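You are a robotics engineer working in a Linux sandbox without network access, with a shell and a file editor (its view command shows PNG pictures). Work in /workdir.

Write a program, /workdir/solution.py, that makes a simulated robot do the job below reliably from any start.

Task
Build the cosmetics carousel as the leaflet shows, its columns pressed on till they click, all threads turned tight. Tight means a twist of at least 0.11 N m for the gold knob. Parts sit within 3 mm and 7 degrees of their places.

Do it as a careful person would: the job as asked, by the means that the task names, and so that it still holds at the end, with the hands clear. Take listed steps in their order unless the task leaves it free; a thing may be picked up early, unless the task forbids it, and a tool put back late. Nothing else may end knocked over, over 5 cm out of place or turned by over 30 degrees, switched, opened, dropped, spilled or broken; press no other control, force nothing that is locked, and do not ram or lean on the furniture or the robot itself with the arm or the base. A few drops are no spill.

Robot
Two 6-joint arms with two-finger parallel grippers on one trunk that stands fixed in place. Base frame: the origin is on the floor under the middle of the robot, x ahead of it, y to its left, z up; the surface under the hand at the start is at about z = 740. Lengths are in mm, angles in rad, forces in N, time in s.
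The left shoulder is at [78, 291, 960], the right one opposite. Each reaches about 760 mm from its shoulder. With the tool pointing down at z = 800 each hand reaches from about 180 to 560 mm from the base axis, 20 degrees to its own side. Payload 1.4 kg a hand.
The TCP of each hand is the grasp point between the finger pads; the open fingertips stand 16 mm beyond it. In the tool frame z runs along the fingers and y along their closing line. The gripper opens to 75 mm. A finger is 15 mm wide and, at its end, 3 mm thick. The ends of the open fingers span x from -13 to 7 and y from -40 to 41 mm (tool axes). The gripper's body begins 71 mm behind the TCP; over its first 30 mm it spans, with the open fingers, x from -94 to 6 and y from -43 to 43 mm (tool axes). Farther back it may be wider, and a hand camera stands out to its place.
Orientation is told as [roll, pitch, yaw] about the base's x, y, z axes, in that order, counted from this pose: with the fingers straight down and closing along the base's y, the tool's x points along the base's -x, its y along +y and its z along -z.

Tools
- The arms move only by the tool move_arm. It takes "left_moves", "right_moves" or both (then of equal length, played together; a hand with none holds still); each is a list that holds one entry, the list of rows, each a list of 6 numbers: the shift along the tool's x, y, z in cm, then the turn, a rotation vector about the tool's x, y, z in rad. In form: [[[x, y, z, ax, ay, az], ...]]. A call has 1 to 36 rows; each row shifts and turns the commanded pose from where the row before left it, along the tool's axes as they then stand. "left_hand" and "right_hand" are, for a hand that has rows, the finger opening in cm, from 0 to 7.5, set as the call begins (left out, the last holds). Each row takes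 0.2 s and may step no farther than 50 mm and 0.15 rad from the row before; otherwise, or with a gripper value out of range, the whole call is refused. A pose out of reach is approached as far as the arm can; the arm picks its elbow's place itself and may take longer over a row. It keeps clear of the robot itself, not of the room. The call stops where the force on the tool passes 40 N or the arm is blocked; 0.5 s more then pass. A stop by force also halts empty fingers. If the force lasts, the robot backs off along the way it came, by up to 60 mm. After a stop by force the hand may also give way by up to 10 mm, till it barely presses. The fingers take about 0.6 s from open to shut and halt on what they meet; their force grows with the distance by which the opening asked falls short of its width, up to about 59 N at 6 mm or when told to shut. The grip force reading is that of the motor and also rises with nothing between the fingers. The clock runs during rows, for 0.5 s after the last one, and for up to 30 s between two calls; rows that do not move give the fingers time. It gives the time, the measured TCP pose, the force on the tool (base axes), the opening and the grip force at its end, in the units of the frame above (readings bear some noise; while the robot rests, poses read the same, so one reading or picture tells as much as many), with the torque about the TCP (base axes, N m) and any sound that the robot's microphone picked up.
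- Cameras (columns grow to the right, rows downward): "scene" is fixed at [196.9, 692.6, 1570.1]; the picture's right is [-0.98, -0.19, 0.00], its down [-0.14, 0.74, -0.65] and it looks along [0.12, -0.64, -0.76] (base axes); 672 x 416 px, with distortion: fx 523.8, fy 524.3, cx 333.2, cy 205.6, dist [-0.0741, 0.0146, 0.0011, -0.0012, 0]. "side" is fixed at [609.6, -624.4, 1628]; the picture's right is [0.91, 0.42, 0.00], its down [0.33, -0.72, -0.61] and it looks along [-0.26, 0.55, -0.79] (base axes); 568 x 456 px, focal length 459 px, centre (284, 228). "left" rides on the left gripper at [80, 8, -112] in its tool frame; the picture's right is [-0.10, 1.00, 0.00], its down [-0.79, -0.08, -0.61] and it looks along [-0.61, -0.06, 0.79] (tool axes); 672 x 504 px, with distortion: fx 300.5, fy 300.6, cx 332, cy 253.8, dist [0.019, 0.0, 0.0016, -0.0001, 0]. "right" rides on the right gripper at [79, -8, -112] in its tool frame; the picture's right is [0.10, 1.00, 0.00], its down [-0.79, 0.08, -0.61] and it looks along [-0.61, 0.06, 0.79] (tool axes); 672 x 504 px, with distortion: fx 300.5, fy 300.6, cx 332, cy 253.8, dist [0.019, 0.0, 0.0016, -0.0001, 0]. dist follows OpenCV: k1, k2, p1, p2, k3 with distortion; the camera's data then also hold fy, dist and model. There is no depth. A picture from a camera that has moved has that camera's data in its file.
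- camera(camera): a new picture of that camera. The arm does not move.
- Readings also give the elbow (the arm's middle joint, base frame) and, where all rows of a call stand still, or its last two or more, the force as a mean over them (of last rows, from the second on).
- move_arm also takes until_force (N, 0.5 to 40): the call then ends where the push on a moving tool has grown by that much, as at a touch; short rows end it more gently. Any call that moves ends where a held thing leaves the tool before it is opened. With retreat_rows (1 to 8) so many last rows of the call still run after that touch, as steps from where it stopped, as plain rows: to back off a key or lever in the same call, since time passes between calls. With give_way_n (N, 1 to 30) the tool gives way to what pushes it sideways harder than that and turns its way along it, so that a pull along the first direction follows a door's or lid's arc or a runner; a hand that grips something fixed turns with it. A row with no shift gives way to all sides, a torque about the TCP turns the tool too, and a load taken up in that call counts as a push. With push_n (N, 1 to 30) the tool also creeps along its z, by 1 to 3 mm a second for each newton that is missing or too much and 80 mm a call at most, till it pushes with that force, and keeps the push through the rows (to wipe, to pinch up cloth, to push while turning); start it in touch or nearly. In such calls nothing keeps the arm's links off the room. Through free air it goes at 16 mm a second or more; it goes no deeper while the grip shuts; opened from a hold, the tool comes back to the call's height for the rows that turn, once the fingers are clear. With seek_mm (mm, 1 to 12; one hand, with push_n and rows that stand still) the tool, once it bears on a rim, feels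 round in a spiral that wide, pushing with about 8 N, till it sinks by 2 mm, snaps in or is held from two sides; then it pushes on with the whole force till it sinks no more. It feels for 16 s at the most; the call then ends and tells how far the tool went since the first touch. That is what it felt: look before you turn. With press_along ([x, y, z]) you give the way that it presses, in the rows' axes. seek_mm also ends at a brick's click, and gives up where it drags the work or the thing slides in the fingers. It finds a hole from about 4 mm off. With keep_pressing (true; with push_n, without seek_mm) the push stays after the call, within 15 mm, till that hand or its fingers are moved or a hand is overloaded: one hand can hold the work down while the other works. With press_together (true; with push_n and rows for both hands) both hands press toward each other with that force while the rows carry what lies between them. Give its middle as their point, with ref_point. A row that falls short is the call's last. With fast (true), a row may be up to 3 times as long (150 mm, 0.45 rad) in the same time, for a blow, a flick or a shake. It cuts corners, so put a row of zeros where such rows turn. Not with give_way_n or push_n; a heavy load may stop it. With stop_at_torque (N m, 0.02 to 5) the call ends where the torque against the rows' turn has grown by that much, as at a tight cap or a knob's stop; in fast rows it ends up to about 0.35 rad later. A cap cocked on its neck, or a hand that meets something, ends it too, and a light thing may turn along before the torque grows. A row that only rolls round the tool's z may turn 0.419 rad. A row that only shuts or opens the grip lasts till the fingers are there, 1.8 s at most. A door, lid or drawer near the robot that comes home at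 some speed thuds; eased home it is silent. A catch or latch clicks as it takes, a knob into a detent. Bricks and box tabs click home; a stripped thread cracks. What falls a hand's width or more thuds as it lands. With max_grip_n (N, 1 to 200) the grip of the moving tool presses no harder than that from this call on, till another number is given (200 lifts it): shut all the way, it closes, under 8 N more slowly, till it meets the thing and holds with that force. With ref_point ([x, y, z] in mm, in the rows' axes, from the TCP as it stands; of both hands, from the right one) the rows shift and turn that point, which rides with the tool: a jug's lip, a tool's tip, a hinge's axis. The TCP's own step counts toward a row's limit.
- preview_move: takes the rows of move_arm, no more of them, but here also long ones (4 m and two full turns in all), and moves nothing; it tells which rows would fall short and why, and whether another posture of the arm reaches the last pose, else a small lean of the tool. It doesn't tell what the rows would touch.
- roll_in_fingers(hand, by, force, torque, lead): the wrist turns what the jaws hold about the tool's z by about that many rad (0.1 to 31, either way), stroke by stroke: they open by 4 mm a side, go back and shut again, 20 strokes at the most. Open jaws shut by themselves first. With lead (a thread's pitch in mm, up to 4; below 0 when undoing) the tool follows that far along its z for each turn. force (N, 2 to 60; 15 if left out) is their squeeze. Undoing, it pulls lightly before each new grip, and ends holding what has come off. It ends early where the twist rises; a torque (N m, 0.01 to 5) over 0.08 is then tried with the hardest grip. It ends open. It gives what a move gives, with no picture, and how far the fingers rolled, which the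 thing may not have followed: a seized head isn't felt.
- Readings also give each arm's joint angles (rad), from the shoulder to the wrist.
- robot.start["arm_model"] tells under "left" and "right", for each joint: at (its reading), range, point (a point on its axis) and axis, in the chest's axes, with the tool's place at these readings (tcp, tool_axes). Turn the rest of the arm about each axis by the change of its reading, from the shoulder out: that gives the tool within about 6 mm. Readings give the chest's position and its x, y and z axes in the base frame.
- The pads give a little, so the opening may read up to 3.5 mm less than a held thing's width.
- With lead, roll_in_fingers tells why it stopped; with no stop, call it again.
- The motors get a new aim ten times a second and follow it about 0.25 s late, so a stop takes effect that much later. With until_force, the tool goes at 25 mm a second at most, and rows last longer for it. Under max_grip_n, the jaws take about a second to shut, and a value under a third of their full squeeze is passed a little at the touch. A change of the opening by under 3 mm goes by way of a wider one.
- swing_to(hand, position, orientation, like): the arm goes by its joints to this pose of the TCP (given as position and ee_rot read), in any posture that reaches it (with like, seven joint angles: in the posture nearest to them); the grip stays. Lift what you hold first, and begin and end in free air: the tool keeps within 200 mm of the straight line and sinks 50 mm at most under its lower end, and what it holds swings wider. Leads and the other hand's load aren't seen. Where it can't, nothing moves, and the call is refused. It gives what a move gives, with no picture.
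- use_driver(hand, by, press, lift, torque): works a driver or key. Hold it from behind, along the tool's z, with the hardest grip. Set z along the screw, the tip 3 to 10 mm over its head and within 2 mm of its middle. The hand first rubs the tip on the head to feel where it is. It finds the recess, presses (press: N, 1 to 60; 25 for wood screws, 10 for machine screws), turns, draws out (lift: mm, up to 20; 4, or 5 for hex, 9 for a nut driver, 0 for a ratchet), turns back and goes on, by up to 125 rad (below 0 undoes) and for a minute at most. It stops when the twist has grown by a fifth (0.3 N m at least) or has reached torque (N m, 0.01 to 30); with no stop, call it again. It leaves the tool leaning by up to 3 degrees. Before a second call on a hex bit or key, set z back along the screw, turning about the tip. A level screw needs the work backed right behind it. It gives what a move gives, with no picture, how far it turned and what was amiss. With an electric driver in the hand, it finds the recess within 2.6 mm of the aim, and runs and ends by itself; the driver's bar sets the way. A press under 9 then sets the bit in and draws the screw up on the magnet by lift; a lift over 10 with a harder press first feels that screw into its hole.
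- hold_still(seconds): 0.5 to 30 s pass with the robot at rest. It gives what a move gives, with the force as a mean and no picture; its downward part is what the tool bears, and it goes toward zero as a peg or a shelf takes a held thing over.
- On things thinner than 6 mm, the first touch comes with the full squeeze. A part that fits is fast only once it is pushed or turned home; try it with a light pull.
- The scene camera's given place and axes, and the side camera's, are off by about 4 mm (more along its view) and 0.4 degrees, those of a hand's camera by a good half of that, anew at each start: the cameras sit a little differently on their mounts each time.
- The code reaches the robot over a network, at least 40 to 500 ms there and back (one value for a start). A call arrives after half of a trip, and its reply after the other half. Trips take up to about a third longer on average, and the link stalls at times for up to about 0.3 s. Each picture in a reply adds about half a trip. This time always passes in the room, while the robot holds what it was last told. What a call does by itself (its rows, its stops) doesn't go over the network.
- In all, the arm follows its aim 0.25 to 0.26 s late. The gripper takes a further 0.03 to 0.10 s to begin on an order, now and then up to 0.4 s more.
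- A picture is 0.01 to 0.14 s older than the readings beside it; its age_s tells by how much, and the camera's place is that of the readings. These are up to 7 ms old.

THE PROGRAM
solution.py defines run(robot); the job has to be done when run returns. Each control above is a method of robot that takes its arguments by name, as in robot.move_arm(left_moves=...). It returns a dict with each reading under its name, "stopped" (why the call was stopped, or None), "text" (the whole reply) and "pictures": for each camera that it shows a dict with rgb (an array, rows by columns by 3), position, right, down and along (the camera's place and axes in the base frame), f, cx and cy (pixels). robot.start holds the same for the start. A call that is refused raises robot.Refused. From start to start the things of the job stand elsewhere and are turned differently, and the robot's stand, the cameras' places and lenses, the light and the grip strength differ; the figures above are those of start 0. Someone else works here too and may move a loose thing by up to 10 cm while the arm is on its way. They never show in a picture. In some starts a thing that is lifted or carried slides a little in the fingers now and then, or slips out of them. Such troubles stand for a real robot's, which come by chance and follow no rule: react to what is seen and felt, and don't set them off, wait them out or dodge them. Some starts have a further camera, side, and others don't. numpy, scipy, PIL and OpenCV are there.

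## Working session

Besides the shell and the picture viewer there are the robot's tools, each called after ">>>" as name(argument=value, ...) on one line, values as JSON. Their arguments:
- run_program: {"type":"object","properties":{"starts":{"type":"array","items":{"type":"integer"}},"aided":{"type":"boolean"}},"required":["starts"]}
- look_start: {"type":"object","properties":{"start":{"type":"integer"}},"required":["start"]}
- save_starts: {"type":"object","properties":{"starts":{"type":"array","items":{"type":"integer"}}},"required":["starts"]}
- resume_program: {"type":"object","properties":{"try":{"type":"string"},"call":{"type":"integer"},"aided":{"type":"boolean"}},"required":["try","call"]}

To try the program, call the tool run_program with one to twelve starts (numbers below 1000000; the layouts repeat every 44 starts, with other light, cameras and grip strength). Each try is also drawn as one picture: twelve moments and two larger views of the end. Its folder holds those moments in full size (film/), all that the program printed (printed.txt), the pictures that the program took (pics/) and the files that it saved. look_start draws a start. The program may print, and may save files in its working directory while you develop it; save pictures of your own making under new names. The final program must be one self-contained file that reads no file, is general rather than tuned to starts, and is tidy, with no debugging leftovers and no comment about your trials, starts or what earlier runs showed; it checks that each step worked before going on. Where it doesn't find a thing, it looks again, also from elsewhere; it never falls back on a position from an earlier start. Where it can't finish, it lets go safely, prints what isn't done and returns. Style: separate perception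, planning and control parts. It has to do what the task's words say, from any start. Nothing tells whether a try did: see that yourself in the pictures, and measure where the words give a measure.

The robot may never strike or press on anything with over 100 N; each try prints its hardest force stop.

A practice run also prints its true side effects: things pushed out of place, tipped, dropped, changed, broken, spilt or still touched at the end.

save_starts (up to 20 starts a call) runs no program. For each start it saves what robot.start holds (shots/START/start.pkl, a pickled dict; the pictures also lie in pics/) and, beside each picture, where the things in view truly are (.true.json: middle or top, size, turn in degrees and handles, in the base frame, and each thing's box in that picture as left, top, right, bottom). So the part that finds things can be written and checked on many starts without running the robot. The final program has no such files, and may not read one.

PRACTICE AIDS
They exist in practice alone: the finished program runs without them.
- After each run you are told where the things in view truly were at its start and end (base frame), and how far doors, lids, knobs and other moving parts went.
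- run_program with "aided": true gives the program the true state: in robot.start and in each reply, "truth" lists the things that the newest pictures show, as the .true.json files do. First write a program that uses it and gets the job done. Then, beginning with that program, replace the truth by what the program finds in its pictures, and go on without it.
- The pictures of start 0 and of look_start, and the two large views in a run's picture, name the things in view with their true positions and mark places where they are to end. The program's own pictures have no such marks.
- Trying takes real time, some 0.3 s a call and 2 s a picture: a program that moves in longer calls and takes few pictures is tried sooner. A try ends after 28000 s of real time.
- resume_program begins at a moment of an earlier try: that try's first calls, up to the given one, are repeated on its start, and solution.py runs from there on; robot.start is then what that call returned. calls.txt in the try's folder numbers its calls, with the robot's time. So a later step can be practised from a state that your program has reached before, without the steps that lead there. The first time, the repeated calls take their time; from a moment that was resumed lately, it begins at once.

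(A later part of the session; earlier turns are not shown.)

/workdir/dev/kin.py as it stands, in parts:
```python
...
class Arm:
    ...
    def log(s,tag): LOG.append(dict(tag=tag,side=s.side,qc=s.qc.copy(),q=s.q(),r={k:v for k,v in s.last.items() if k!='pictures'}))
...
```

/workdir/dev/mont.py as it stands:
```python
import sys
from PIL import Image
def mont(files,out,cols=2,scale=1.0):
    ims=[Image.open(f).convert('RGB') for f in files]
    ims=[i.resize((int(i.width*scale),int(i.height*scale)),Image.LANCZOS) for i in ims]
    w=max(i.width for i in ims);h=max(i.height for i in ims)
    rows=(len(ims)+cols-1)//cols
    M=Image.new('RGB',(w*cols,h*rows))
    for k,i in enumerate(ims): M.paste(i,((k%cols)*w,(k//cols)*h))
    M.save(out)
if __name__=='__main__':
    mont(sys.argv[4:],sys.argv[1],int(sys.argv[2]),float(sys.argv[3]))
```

>>> run_program(starts=[0,1], aided=true)

```text
start 0: the program ran to its end; ended at 194 s after 171 calls; force stops 0; side effects: none; picture: runs/010_start0/film.png
truly, at the start (base frame, mm): carousel foot middle [373.0, -19.0, 766.0], turned -88.0 degrees; glide ring middle [326.0, -228.0, 752.0], turned 176.0 degrees; large round tray middle [435.0, 228.0, 764.0], turned -88.0 degrees; medium round tray middle [498.0, -298.0, 764.0], turned 8.0 degrees; small round tray middle [214.0, 256.0, 764.0], turned -154.0 degrees; brush plate middle [319.0, -360.0, 763.0], turned -78.0 degrees; tall divider middle [238.0, 143.0, 781.0], turned 2.0 degrees; tall divider middle [239.0, 109.0, 781.0], turned 2.0 degrees; tall divider middle [240.0, 75.0, 781.0], turned 2.0 degrees; tall divider middle [241.0, 41.0, 781.0], turned 2.0 degrees; low divider middle [244.0, -67.0, 769.0], turned 2.0 degrees; low divider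 middle [245.0, -101.0, 769.0], turned 2.0 degrees; low divider middle [246.0, -135.0, 769.0], turned 2.0 degrees; low divider middle [247.0, -169.0, 769.0], turned 2.0 degrees; long bamboo column middle [508.0, -127.0, 787.0], turned -1.0 degrees; short bamboo column middle [339.0, -132.0, 772.0], turned -34.0 degrees
truly, at the end (base frame, mm): carousel foot middle [373.0, -19.0, 766.0], turned -88.0 degrees; glide ring middle [326.0, -228.0, 752.0], turned 176.0 degrees; large round tray middle [435.0, 228.0, 764.0], turned -88.0 degrees; medium round tray middle [498.0, -298.0, 764.0], turned 8.0 degrees; small round tray middle [214.0, 256.0, 764.0], turned -154.0 degrees; brush plate middle [319.0, -360.0, 763.0], turned -78.0 degrees; tall divider middle [238.0, 143.0, 781.0], turned 2.0 degrees; tall divider middle [239.0, 109.0, 781.0], turned 2.0 degrees; tall divider middle [240.0, 75.0, 781.0], turned 2.0 degrees; tall divider middle [241.0, 41.0, 781.0], turned 2.0 degrees; low divider middle [244.0, -67.0, 769.0], turned 2.0 degrees; low divider middle [245.0, -101.0, 769.0], turned 2.0 degrees; low divider middle [246.0, -135.0, 769.0], turned 2.0 degrees; low divider middle [247.0, -169.0, 769.0], turned 2.0 degrees; long bamboo column middle [508.0, -127.0, 787.0], turned -1.0 degrees; short bamboo column middle [339.0, -132.0, 772.0], turned -34.0 degrees
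 27, 28, 29, 30, 3
-300 1.5 0 770  row 19, 20, 21, 22, 23, 24, 25, 26, 27, 28, 29, 30, 31, 32 (row 19: the arm would
-300 1.5 0 850  row 23, 24, 25, 26, 27, 28, 29, 30, 31, 32 (row 23: the arm would meet the robot'
-300 0 -0.3 770  row 24, 25, 26, 27, 28, 29, 30, 31, 32 (row 24: the arm would meet the robot's bo
-300 0 -0.3 850  row 20, 21, 22, 23, 24, 25, 26, 27, 28, 29, 30, 31, 32 (row 20: the arm would mee
-100 0 0 770  row 23, 24, 25, 26, 27, 28, 29, 30, 31, 32 (row 23: the arm would meet the robot'
-100 0 0 800  row 23, 24, 25, 26, 27, 28, 29, 30, 31, 32 (row 23: the arm would meet the robot'
-100 0 0 850  row 23, 24, 25, 26, 27, 28, 29, 30, 31, 32 (row 23: the arm would meet the robot'
-100 0 0 950 
-100 0 0.4 770  row 6, 7, 8, 9, 10, 11, 12, 13, 14, 15, 16, 17, 18, 19, 20, 21, 22, 23, 24, 25, 2
-100 0 0.4 850  row 23, 24, 25, 26, 27, 28, 29, 30, 31, 32 (row 23: the arm would meet the robot'
-100 1.5 0 770  row 19, 20, 21, 22, 23, 24, 25, 26, 27, 28, 29, 30, 31, 32 (row 19: the arm would
-100 1.5 0 850  row 23, 24, 25, 26, 27, 28, 29, 30, 31, 32 (row 23: the arm would meet the robot'
-100 0 -0.3 770  row 24, 25, 26, 27, 28, 29, 30, 31, 32 (row 24: the arm would meet the robot's bo
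-100 0 -0.3 850  row 23, 24, 25, 26, 27, 28, 29, 30, 31, 32 (row 23: the arm would meet the robot'
swing 0.9000000000000004 [-0.3 -0.4 -0.1]
ff [  1.  45. -36.  45. -19.  -8.] [-1.3  7.7  4.9  0.8  3.3 -2.2]
ff [ 33. -62.  45. -93.  47.   9.] [-4.6 -5.8 -1.4 -2.7 -0.7 -2.7]
ff [-45.  32. -23.  40. -61. -11.] [-1.6  6.5  1.   0.1 -1.  -0.1]
ff [-14. -59.  46. -17.  34.  58.] [-0.  -0.8 -0.1 -4.   0.4 -4.4]
ff [ 48.  32. -23.   9. -12. -25.] [-2.6  2.  -0.5  0.6 -1.2 -0.7]
ff [-15. -26.   3.  19.  17.  -3.] [-0.5 -2.8  9.3 -1.4 -1.2  2.8]
ff [-20.  14. -16. -27.   2.   0.] [ 0.   6.4 -1.2  3.   0.2  0.3]
ff [ 22. -17.  14.  21.  -5.  -4.] [-0.8  5.  11.6 -5.8  1.1  0.6]
swing 0.8000000000000114 [-0.2  0.8  0.2]
ff [-35.  32.  18.  29. -31.  30.] [-2.  -1.6  7.4  0.6 -1.7 -0.9]
ff [  2. -72.  10.   7.  67. -32.] [  1.9 -11.4   2.8   1.9  -0.2  -6.4]
ff [  6. -19. -24. -16.  -4. -25.] [  0.8 -15.7   7.4  -4.2   2.2  -0.6]
ff [ -7.  47.  23.  20. -66.  19.] [-1.1 -0.1  3.6  0.5 -3.2  0.4]
ff [ 43. -17. -30. -66.  39.  18.] [ -2.2 -13.2   1.6  -8.4  -2.9  -2.8]
ff [ -0.   5.   4.   0.   7. -25.] [-0.  -4.9  2.3  2.9  0.7 -4.5]
ff [  0. -28.   4.  -6. -16.  -0.] [  0.6 -18.8  -7.   -5.9  -1.1   0.7]
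ff [ -6. -14. -10. -12.  -6.   5.] [ -2.3 -13.5  11.2  -8.9  -1.4   2.9]
real 206

start 1: the program ran to its end; ended at 207 s after 151 calls; force stops 0; side effects: none; picture: runs/010_start1/film.png
truly, at the start (base frame, mm): carousel foot middle [415.0, 4.0, 766.0], turned -89.0 degrees; glide ring middle [383.0, -152.0, 752.0], turned -89.0 degrees; large round tray middle [526.0, 291.0, 764.0], turned -90.0 degrees; medium round tray middle [492.0, -296.0, 764.0], turned -102.0 degrees; small round tray middle [305.0, 325.0, 764.0], turned 59.0 degrees; brush plate middle [279.0, -283.0, 763.0], turned -33.0 degrees; tall divider middle [282.0, 168.0, 781.0], turned 1.0 degrees; tall divider middle [283.0, 134.0, 781.0], turned 1.0 degrees; tall divider middle [283.0, 100.0, 781.0], turned 1.0 degrees; tall divider middle [284.0, 66.0, 781.0], turned 1.0 degrees; low divider middle [286.0, -42.0, 769.0], turned 1.0 degrees; low divider middle [287.0, -76.0, 769.0], turned 1.0 degrees; low divider middle [287.0, -110.0, 769.0], turned 1.0 degrees; low divider middle [288.0, -144.0, 769.0], turned 1.0 degrees; long bamboo column middle [569.0, -50.0, 787.0], turned 174.0 degrees; short bamboo column middle [502.0, -103.0, 772.0], turned -67.0 degrees
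truly, at the end (base frame, mm): carousel foot middle [415.0, 4.0, 766.0], turned -89.0 degrees; glide ring middle [383.0, -152.0, 752.0], turned -89.0 degrees; large round tray middle [526.0, 291.0, 764.0], turned -90.0 degrees; medium round tray middle [492.0, -296.0, 764.0], turned -102.0 degrees; small round tray middle [305.0, 325.0, 764.0], turned 59.0 degrees; brush plate middle [279.0, -283.0, 763.0], turned -33.0 degrees; tall divider middle [282.0, 168.0, 781.0], turned 1.0 degrees; tall divider middle [283.0, 134.0, 781.0], turned 1.0 degrees; tall divider middle [283.0, 100.0, 781.0], turned 1.0 degrees; tall divider middle [284.0, 66.0, 781.0], turned 1.0 degrees; low divider middle [286.0, -42.0, 769.0], turned 1.0 degrees; low divider middle [287.0, -76.0, 769.0], turned 1.0 degrees; low divider middle [287.0, -110.0, 769.0], turned 1.0 degrees; low divider middle [288.0, -144.0, 769.0], turned 1.0 degrees; long bamboo column middle [569.0, -50.0, 787.0], turned 174.0 degrees; short bamboo column middle [502.0, -103.0, 772.0], turned -67.0 degrees
swing 0.9000000000000004 [-0.2 -0.3 -0.1]
ff [  1.  45. -36.  45. -19.  -8.] [-1.1  4.1  0.7  3.  -3.   2.3]
ff [ 33. -58.  41. -95.  41.  14.] [-1.3  3.8  0.6 -4.5 -3.9  1.6]
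ff [-48.  42. -25.  38. -58. -15.] [-0.1  5.9  0.1  1.1 -5.5  2.2]
ff [-13. -59.  45. -18.  30.  60.] [ 0.3  2.5  4.  -1.8 -2.7  0.6]
ff [ 48.  35. -27.  11.  -9. -30.] [-4.9  4.2 -1.3  4.  -2.6  2.2]
ff [-13. -29.   2.  16.  15.   0.] [ 0.1  1.9  7.5  4.5 -3.1  0.8]
ff [-19.  18. -14. -33.   4.  -3.] [-1.5  7.6 -3.   4.2  2.4  5. ]
ff [ 21. -18.  12.  22.  -8.   1.] [-2.8  2.7  3.3  4.1 -1.6  2.6]
swing 0.9000000000000057 [-0.5  0.7  0.4]
ff [-35.  32.  18.  29. -31.  30.] [-0.5 -5.3  9.8 -3.7 -4.6 -0.3]
ff [  4. -68.   7.  11.  64. -33.] [ -3.6 -10.7   5.1   3.4  -6.1   2.9]
ff [ 12. -18. -26. -18.   2. -16.] [ -1.3 -14.9   3.7  -1.8   1.8   0.6]
ff [ -5.  48.  20.  23. -70.  21.] [ 0.6 -3.3  8.7 -0.6 -6.1  0.7]
ff [ 45. -14. -36. -65.  36.  18.] [ -1.6 -11.5  -4.5   0.3  -2.9  -0.3]
ff [ -1.   7.  -2.   9.   7. -28.] [ 2.7 -3.7  3.7 -1.3 -2.8  1.1]
ff [  3. -29.  10.  -2. -13.   5.] [ -3.  -15.3  -1.8   2.    2.8   0.6]
ff [ -3. -11. -15.  -4.  -2.   4.] [ 0.8 -9.7  1.1  0.7  1.5  3. ]
real 205
```

```bash
cd /workdir; head -22 runs/010_start0/printed.txt; python3 -c "
import sys;sys.path.insert(0,'dev')
from kin import *
for s in (0,1):
  L=[e for e in pickle.load(open(f'runs/010_start{s}/log.pkl','rb')) if e['tag']=='pulse']
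  for h in (L[:60],L[60:]):
    for j in range(6):
        print(s,'J',j+1,' | '.join(' '.join('%5.1f'%(e['dq'][j]*1e3) for e in h if e['mask'][j] and e['n']==n and e['a']*sg>0) for n in (1,2) for sg in (1,-1)))
"; python3 dev/mont.py dev/m.png 2 1.4 $(ls runs/010_start0/pics/*right.png | grep -v 000_)
```

```text
-300 0 0 770  row 19, 20, 21, 22, 23, 24, 25, 26, 27, 28, 29, 30, 31, 32 (row 19: the arm would
-300 0 0 800  row 17, 18, 19, 20, 21, 22, 23, 24, 25, 26, 27, 28, 29, 30, 31, 32 (row 17: the a
-300 0 0 850  row 16, 17, 18, 19, 20, 21, 22, 23, 24, 25, 26, 27, 28, 29, 30, 31, 32 (row 16: t
-300 0 0 950  row 24, 25, 26, 27, 28, 29, 30, 31, 32 (row 24: the arm would meet the robot's bo
-300 0 0.4 770  row 6, 7, 8, 9, 10, 11, 12, 13, 14, 15, 16, 17, 18, 19, 20, 21, 22, 23, 24, 25, 2
-300 0 0.4 850  row 12, 13, 14, 15, 16, 17, 18, 19, 20, 21, 22, 23, 24, 25, 26, 27, 28, 29, 30, 3
-300 1.5 0 770  row 19, 20, 21, 22, 23, 24, 25, 26, 27, 28, 29, 30, 31, 32 (row 19: the arm would
-300 1.5 0 850  row 23, 24, 25, 26, 27, 28, 29, 30, 31, 32 (row 23: the arm would meet the robot'
-300 0 -0.3 770  row 24, 25, 26, 27, 28, 29, 30, 31, 32 (row 24: the arm would meet the robot's bo
-300 0 -0.3 850  row 20, 21, 22, 23, 24, 25, 26, 27, 28, 29, 30, 31, 32 (row 20: the arm would mee
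-100 0 0 770  row 23, 24, 25, 26, 27, 28, 29, 30, 31, 32 (row 23: the arm would meet the robot'
-100 0 0 800  row 23, 24, 25, 26, 27, 28, 29, 30, 31, 32 (row 23: the arm would meet the robot'
-100 0 0 850  row 23, 24, 25, 26, 27, 28, 29, 30, 31, 32 (row 23: the arm would meet the robot'
-100 0 0 950 
-100 0 0.4 770  row 6, 7, 8, 9, 10, 11, 12, 13, 14, 15, 16, 17, 18, 19, 20, 21, 22, 23, 24, 25, 2
-100 0 0.4 850  row 23, 24, 25, 26, 27, 28, 29, 30, 31, 32 (row 23: the arm would meet the robot'
-100 1.5 0 770  row 19, 20, 21, 22, 23, 24, 25, 26, 27, 28, 29, 30, 31, 32 (row 19: the arm would
-100 1.5 0 850  row 23, 24, 25, 26, 27, 28, 29, 30, 31, 32 (row 23: the arm would meet the robot'
-100 0 -0.3 770  row 24, 25, 26, 27, 28, 29, 30, 31, 32 (row 24: the arm would meet the robot's bo
-100 0 -0.3 850  row 23, 24, 25, 26, 27, 28, 29, 30, 31, 32 (row 23: the arm would meet the robot'
swing 0.9000000000000004 [-0.3 -0.4 -0.1]
ff [  1.  45. -36.  45. -19.  -8.] [-1.3  7.7  4.9  0.8  3.3 -2.2]
0 J 1  -3.6  -0.8   2.1  -0.1   2.8 |  -3.1   1.8  -0.2   1.7   0.4 |  -0.5  -1.0  -1.2   2.6   6.6 |   2.8   0.1  -1.3   1.6  -2.2
0 J 2   3.2   2.4  10.4   9.5  20.7 |   0.1  -0.1  -0.4  -3.5  -7.7 |   4.8   6.3   7.4  13.2  24.4 |  -2.1   0.0  -3.7  -8.5 -13.9
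0 J 3   1.2   3.0   5.4  11.5  22.2 |   0.4   0.1  -0.3  -8.9 -10.5 |   4.7   9.3  12.5  15.3   9.6 |  -1.9  -8.4   0.1  -5.1 -14.9
0 J 4   1.5   3.5   5.4   5.0  10.3 |   0.4  -0.2  -2.9  -1.1  -5.1 |   3.2   3.0   4.2   9.8  14.1 |  -1.2  -3.0  -2.5  -9.8  -8.6
0 J 5  -0.5  -0.2   1.6   1.4   3.5 |   0.1   0.1  -4.0   0.0  -6.4 |  -0.4  -0.1   2.6   2.0   7.0 |   1.8  -3.5  -1.5  -3.8  -8.5
0 J 6  -2.3   1.0   1.0   0.8   2.8 |  -1.0  -0.2  -0.2   0.7  -1.5 |  -0.4  -0.2   0.9   4.6   9.5 |  -0.1   0.1  -1.3  -0.3  -5.1
0 J 1   1.7   2.0   3.3   2.5  -0.3 |  -0.4  -0.4   0.2  -0.2  -2.9 |  -2.2  -0.7   0.3   0.6   1.6 |  -0.1   2.4   0.5  -1.5  -3.7
0 J 2  -0.5  -0.5   0.4  -0.6   6.0 |  -0.2  -0.1  -0.7   0.5  -0.1 |   2.3   0.3  -0.2   1.9  22.6 |   1.1  -0.3   0.0  -0.2  -5.7
0 J 3   0.6   4.1  18.7  22.1  14.1 |  -1.1   1.0  -1.1  -0.7  -1.6 |  12.7  12.8   0.5  10.6  11.4 |  -0.4  -1.7  -2.3 -13.6 -17.1
0 J 4   1.6   0.1   0.2   9.1   4.2 |   0.0  -2.0  -2.9   0.2  -5.0 |   2.5   2.8   2.1  14.7   5.7 |   0.0   0.4   0.2  -1.9  -2.9
0 J 5  -0.0   2.4   0.3   2.1   3.8 |   0.2  -0.0  -3.9  -1.9  -4.0 |   2.0   0.2   4.8   5.3   4.1 |   1.9  -0.6  -4.0  -4.3  -6.3
0 J 6  -0.2  -0.0   1.8   1.9   2.5 |   1.2  -0.3   0.2  -0.2  -2.4 |  -0.1  -0.5   0.2   0.5   7.3 |  -0.0   0.3  -1.2  -3.7  -7.6
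1 J 1  -1.6   0.9   2.5   1.5  -0.2 |  -0.9  -0.2   1.0  -0.2  -1.6 |  -1.1  -0.0   0.8   0.9  -1.4 |  -0.3  -0.6   0.9  -0.0  -0.9
1 J 2   4.1   1.3  12.3   8.8  19.2 |   0.3  -3.8  -6.1  -2.6 -13.2 |   7.9   7.8   8.3  16.4  26.2 |  -0.6  -6.6  -4.4 -16.1 -21.6
1 J 3   2.1   2.9   6.4   3.7  11.9 |  -0.1  -1.5  -0.7  -4.6  -8.1 |   4.8   4.0   3.9   9.9  17.7 |   0.3  -5.9  -4.4 -15.6 -17.8
1 J 4   1.3   1.8   3.5   3.4  10.7 |   0.6   0.0  -0.0   0.3  -2.5 |   3.7   5.6   4.5  11.5   7.7 |  -1.1  -0.2  -2.3  -7.2 -10.2
1 J 5   2.1  -0.6   1.7   2.0   3.0 |   0.0  -0.2  -1.1  -1.7  -1.8 |  -0.2  -0.1   3.6   3.4   3.3 |   0.1   0.3  -2.0  -3.7  -2.9
1 J 6  -0.2   0.7   6.3   4.7   5.7 |  -2.8  -0.4  -3.0  -3.1  -5.5 |  -1.0   3.7   3.7   6.0   5.4 |  -1.2  -1.4  -3.4  -5.9  -7.7
1 J 1   0.9   0.2   1.5  -0.6  -1.6 |   0.7   1.7   0.2   0.2  -0.4 |  -1.4  -1.0  -0.4   0.8   0.3 |   0.4   0.2   0.1  -0.1   0.3
1 J 2   0.1   0.0   0.7  -0.1   0.7 |  -1.0   1.0  -0.2  -0.0  -0.1 |   0.5   0.2  -0.2   8.2  10.5 |   0.2   0.3  -0.5   0.1  -1.3
1 J 3   0.7   7.6   0.1   7.6   8.8 |  -1.3  -1.6  -0.4  -5.9 -16.5 |  -0.4  10.2   2.7   4.4  10.0 |  -0.1  -7.0  -0.3  -7.8 -13.0
1 J 4  -0.6   1.7   1.2   7.0   5.9 |   0.0   0.3  -1.0   0.2  -3.6 |   2.4   2.0   0.1   8.8   8.9 |   0.2   0.5  -0.5  -4.3  -2.3
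1 J 5   0.9   0.0   0.6   1.9   2.2 |  -0.1   0.1   0.1   0.2  -2.4 |  -0.1  -0.0  -0.1   6.6   5.1 |  -1.8  -0.5  -0.0  -3.6  -5.3
1 J 6  -0.8   0.1   1.1   3.8   2.8 |  -0.0   1.3   0.2  -1.3  -2.3 |  -1.0  -0.8   1.2   6.4   6.4 |   0.5  -0.1  -3.0  -6.2  -5.6
```

View /workdir/dev/m.png

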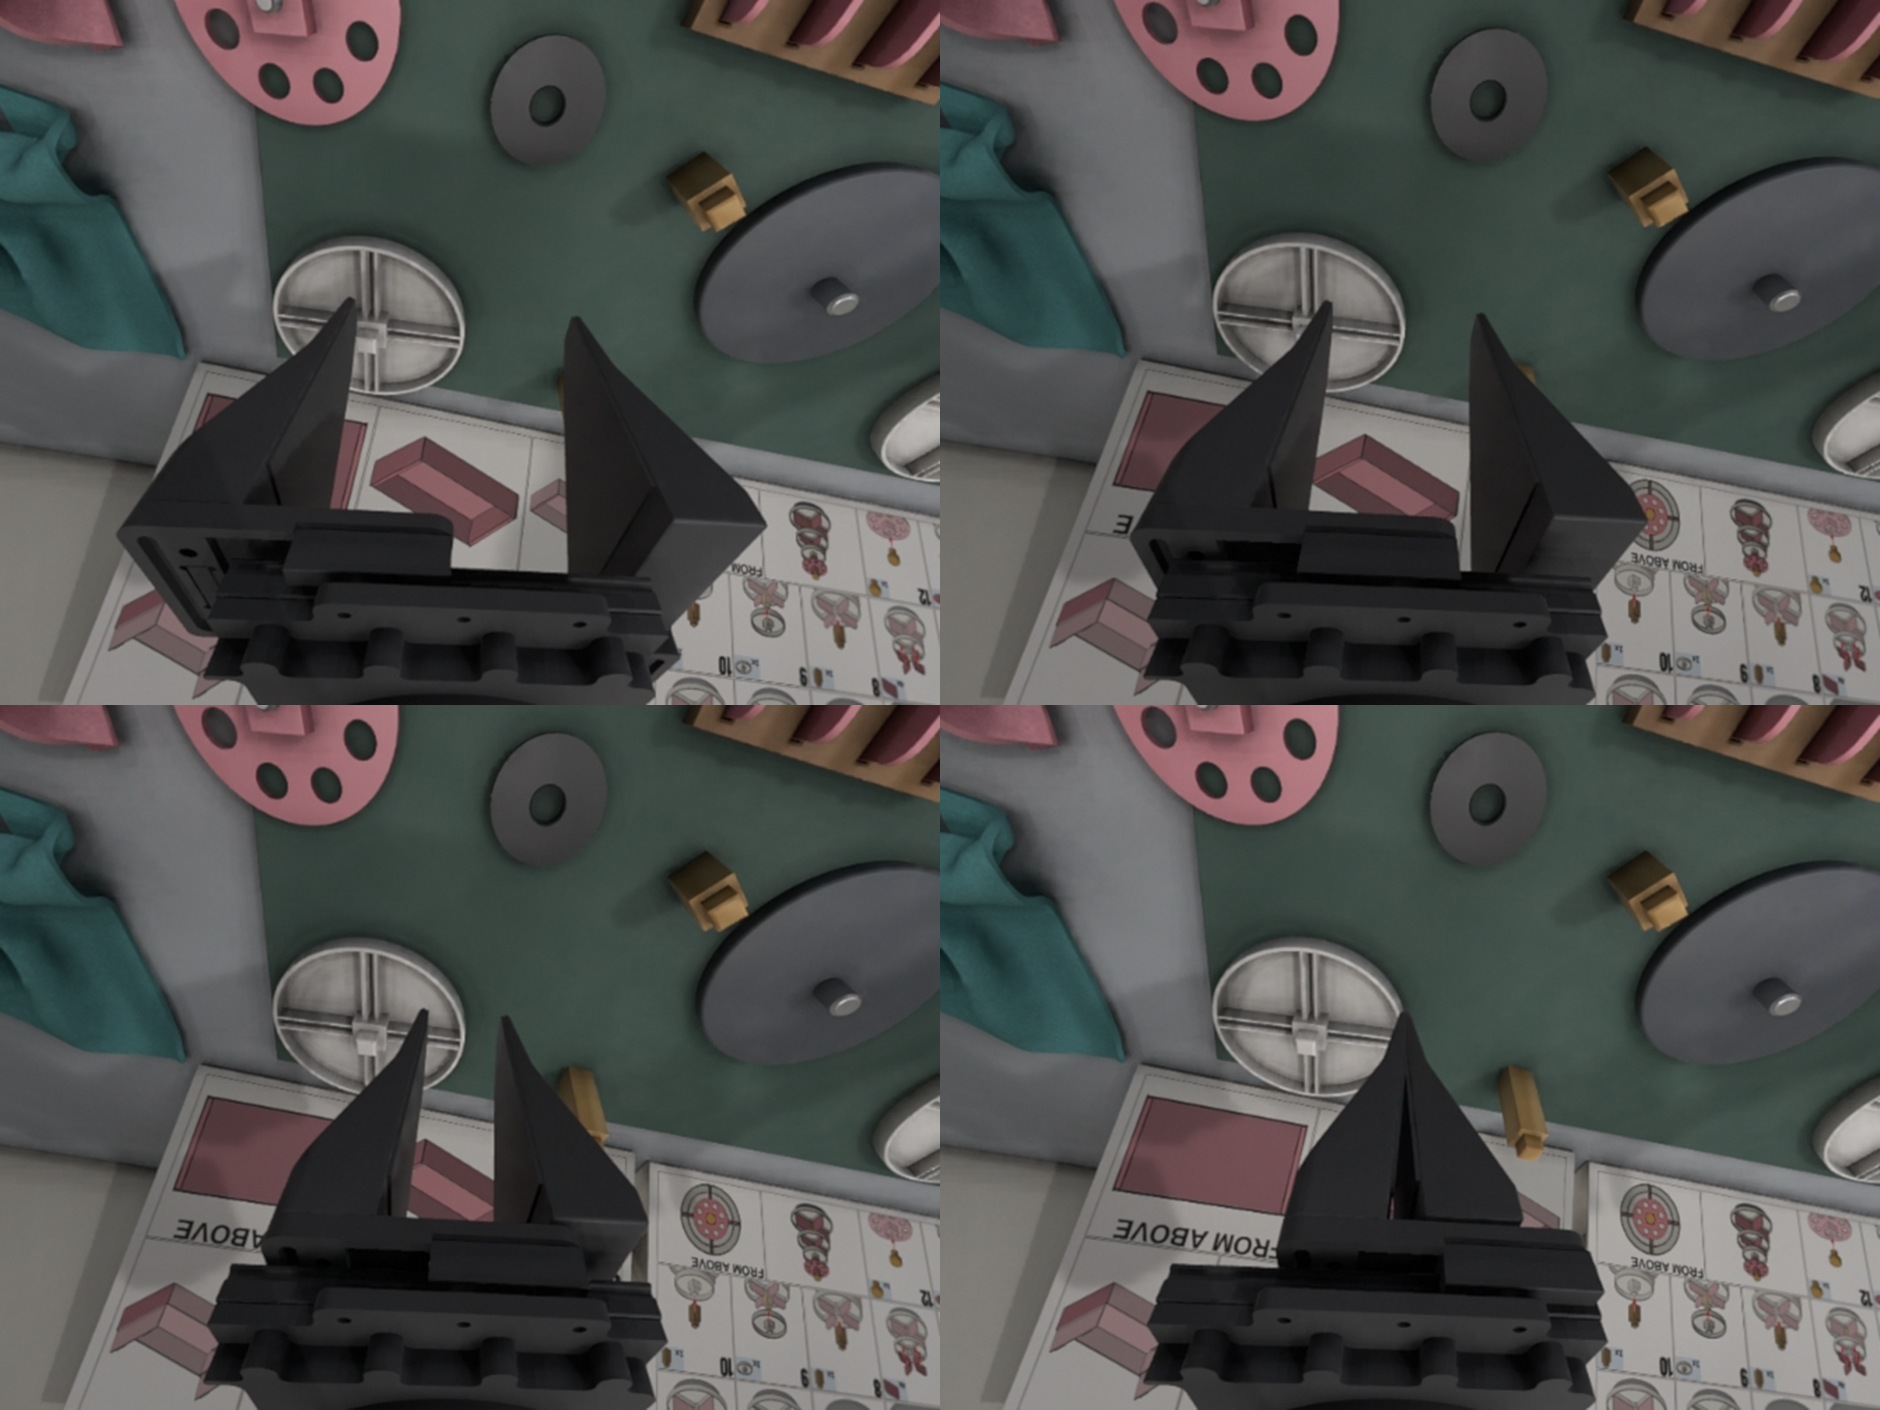

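```bash
cd /workdir; ls; ls dev runs; cat dev/kin.py; cat dev/wrap.py
```

```text
dev
pics
runs
shots
solution.py
start0
dev:
base.py
cal1.pkl
cal1.py
cal2.pkl
cal2.py
cal3.py
cal4.py
cal5.py
cam.py
crops.py
e1.py
e2.py
e3.py
e4.py
fitkin.py
kin.py
lay.py
m.png
mont.py
vis0.py
wrap.py

runs:
004_start0
005_start0
006_start0
007_start0
007_start1
008_start0
008_start1
009_start0
009_start13
009_start17
009_start19
009_start21
009_start24
010_start0
010_start1
import numpy as np, cv2, time, pickle, json
from scipy.spatial.transform import Rotation as Rot
np.set_printoptions(precision=3,suppress=True,linewidth=190)
R0=np.diag([-1.,1.,-1.])
def Rx(a):c,s=np.cos(a),np.sin(a);return np.array([[1,0,0],[0,c,-s],[0,s,c]])
def Ry(a):c,s=np.cos(a),np.sin(a);return np.array([[c,0,s],[0,1,0],[-s,0,c]])
def Rz(a):c,s=np.cos(a),np.sin(a);return np.array([[c,-s,0],[s,c,0],[0,0,1]])
def rot_of(rpy): return Rot.from_euler('xyz',rpy).as_matrix()@R0
def rpy_of(R): return Rot.from_matrix(R@R0).as_euler('xyz')
def tool(head,tilt): return Rz(head)@Ry(-tilt)@R0
SG={'left':1,'right':-1}
LO=np.array([-2.5,-1.53,0.035,-1.535,-1.535,-2.059]);HI=np.array([2.5,2.05,3.05,1.535,1.535,2.059])
def fk(sg,q):
    R=Rz(q[0]);p=np.array([60,300*sg,960.])+R@[20,0,0]
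    R=R@Ry(q[1]);p=p+R@[0,0,264]
    R=R@Ry(q[2]);p=p+R@[-60,0,245]
    R=R@Ry(q[3]);p=p+R@[0,0,74.3]
    R=R@Rx(q[4])@Rz(q[5]);return p+R@[44,0,166],R
def jac(sg,q):
    p,R=fk(sg,q);J=np.zeros((6,6))
    for i in range(6):
        d=np.zeros(6);d[i]=1e-6;p2,R2=fk(sg,q+d);J[:3,i]=(p2-p)/1e-6;J[3:,i]=Rot.from_matrix(R2@R.T).as_rotvec()/1e-6
    return J
def ik(sg,p,R):
    W=np.array(p)-R@[44,0,166]-[60,300*sg,960.]
    az=np.arctan2(W[1],W[0]);M=Rz(-az)@R
    ph=np.arctan2(M[0,2],M[2,2])%(2*np.pi);a=-np.arcsin(M[1,2]);b=np.arctan2(M[1,0],M[1,1])
    r=np.hypot(W[0],W[1])-20-74.3*np.sin(ph);z=W[2]-74.3*np.cos(ph)
    L2=np.hypot(60,245);c=(r*r+z*z-264**2-L2**2)/(2*264*L2)
    if abs(c)>1:return None
    e=np.arccos(c);q1=np.arctan2(r,z)-np.arctan2(L2*np.sin(e),264+L2*c);q2=e+np.arctan2(60,245)
    return np.array([az,q1,q2,ph-q1-q2,a,b])
def ok(q,m=0.03): return q is not None and (q>LO+m).all() and (q<HI-m).all() and q[2]>0.45
LOG=[]
class Arm:
    def __init__(s,robot,side):
        s.r=robot;s.side=side;s.sg=SG[side];s.last=robot.start
        s.qc=s.q()
    def meas(s): return np.array(s.last[s.side+'_position'],float),rot_of(s.last[s.side+'_ee_rot'])
    def q(s):
        j=s.last[s.side+'_joint angles'];return np.array([-s.sg*j[0],j[1],j[3],j[4],-s.sg*(j[5]-np.pi/2),-s.sg*j[6]])
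    def play(s,qs,hand=None,tag='',**kw):
        rows=[];p,R=fk(s.sg,s.qc)
        for q in qs:
            p2,R2=fk(s.sg,q);rows.append([float(v) for v in list(R.T@(p2-p)/10)+list(Rot.from_matrix(R.T@R2).as_rotvec())]);p,R=p2,R2
        while rows:
            a={s.side+'_moves':[rows[:36]]};rows=rows[36:]
            if hand is not None:a[s.side+'_hand']=hand/10
            s.last=s.r.move_arm(**a,**kw)
        s.qc=np.array(qs[-1]);s.log(tag);return s.last
    def log(s,tag): LOG.append(dict(tag=tag,side=s.side,qc=s.qc.copy(),q=s.q(),r={k:v for k,v in s.last.items() if k!='pictures'}))
    def hold(s,t,tag=''): s.last=s.r.hold_still(seconds=t);s.log(tag)
    def goq(s,q,speed=1.,**kw):
        n=int(np.ceil(max(2,1.6*np.linalg.norm(fk(s.sg,q)[0]-fk(s.sg,s.qc)[0])/38/speed,1.6*np.abs(q-s.qc).sum()/0.2/speed,1.6*np.linalg.norm(Rot.from_matrix(fk(s.sg,q)[1]@fk(s.sg,s.qc)[1].T).as_rotvec())/0.125/speed)))
        return s.play([s.qc+(q-s.qc)*(0.5-0.5*np.cos(np.pi*(i+1)/n)) for i in range(n)],**kw)
    def go(s,p,R,**kw):
        q=ik(s.sg,p,R)
        if not ok(q): print('unreachable',p,q);return None
        return s.goq(q,**kw)
    def snap(s,tag=''):
        r=s.r.camera(camera=s.side);c=r['pictures'][s.side];LOG.append(dict(tag=tag,side=s.side,qc=s.qc.copy(),q=s.q(),cam=c,truth=r.get('truth')));return c
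def save(): pickle.dump(LOG,open('log.pkl','wb'))

_run=run
def run(robot):
    import traceback
    t0=time.time()
    try:_run(robot)
    except Exception: traceback.print_exc()
    save();print('real',round(time.time()-t0))
```

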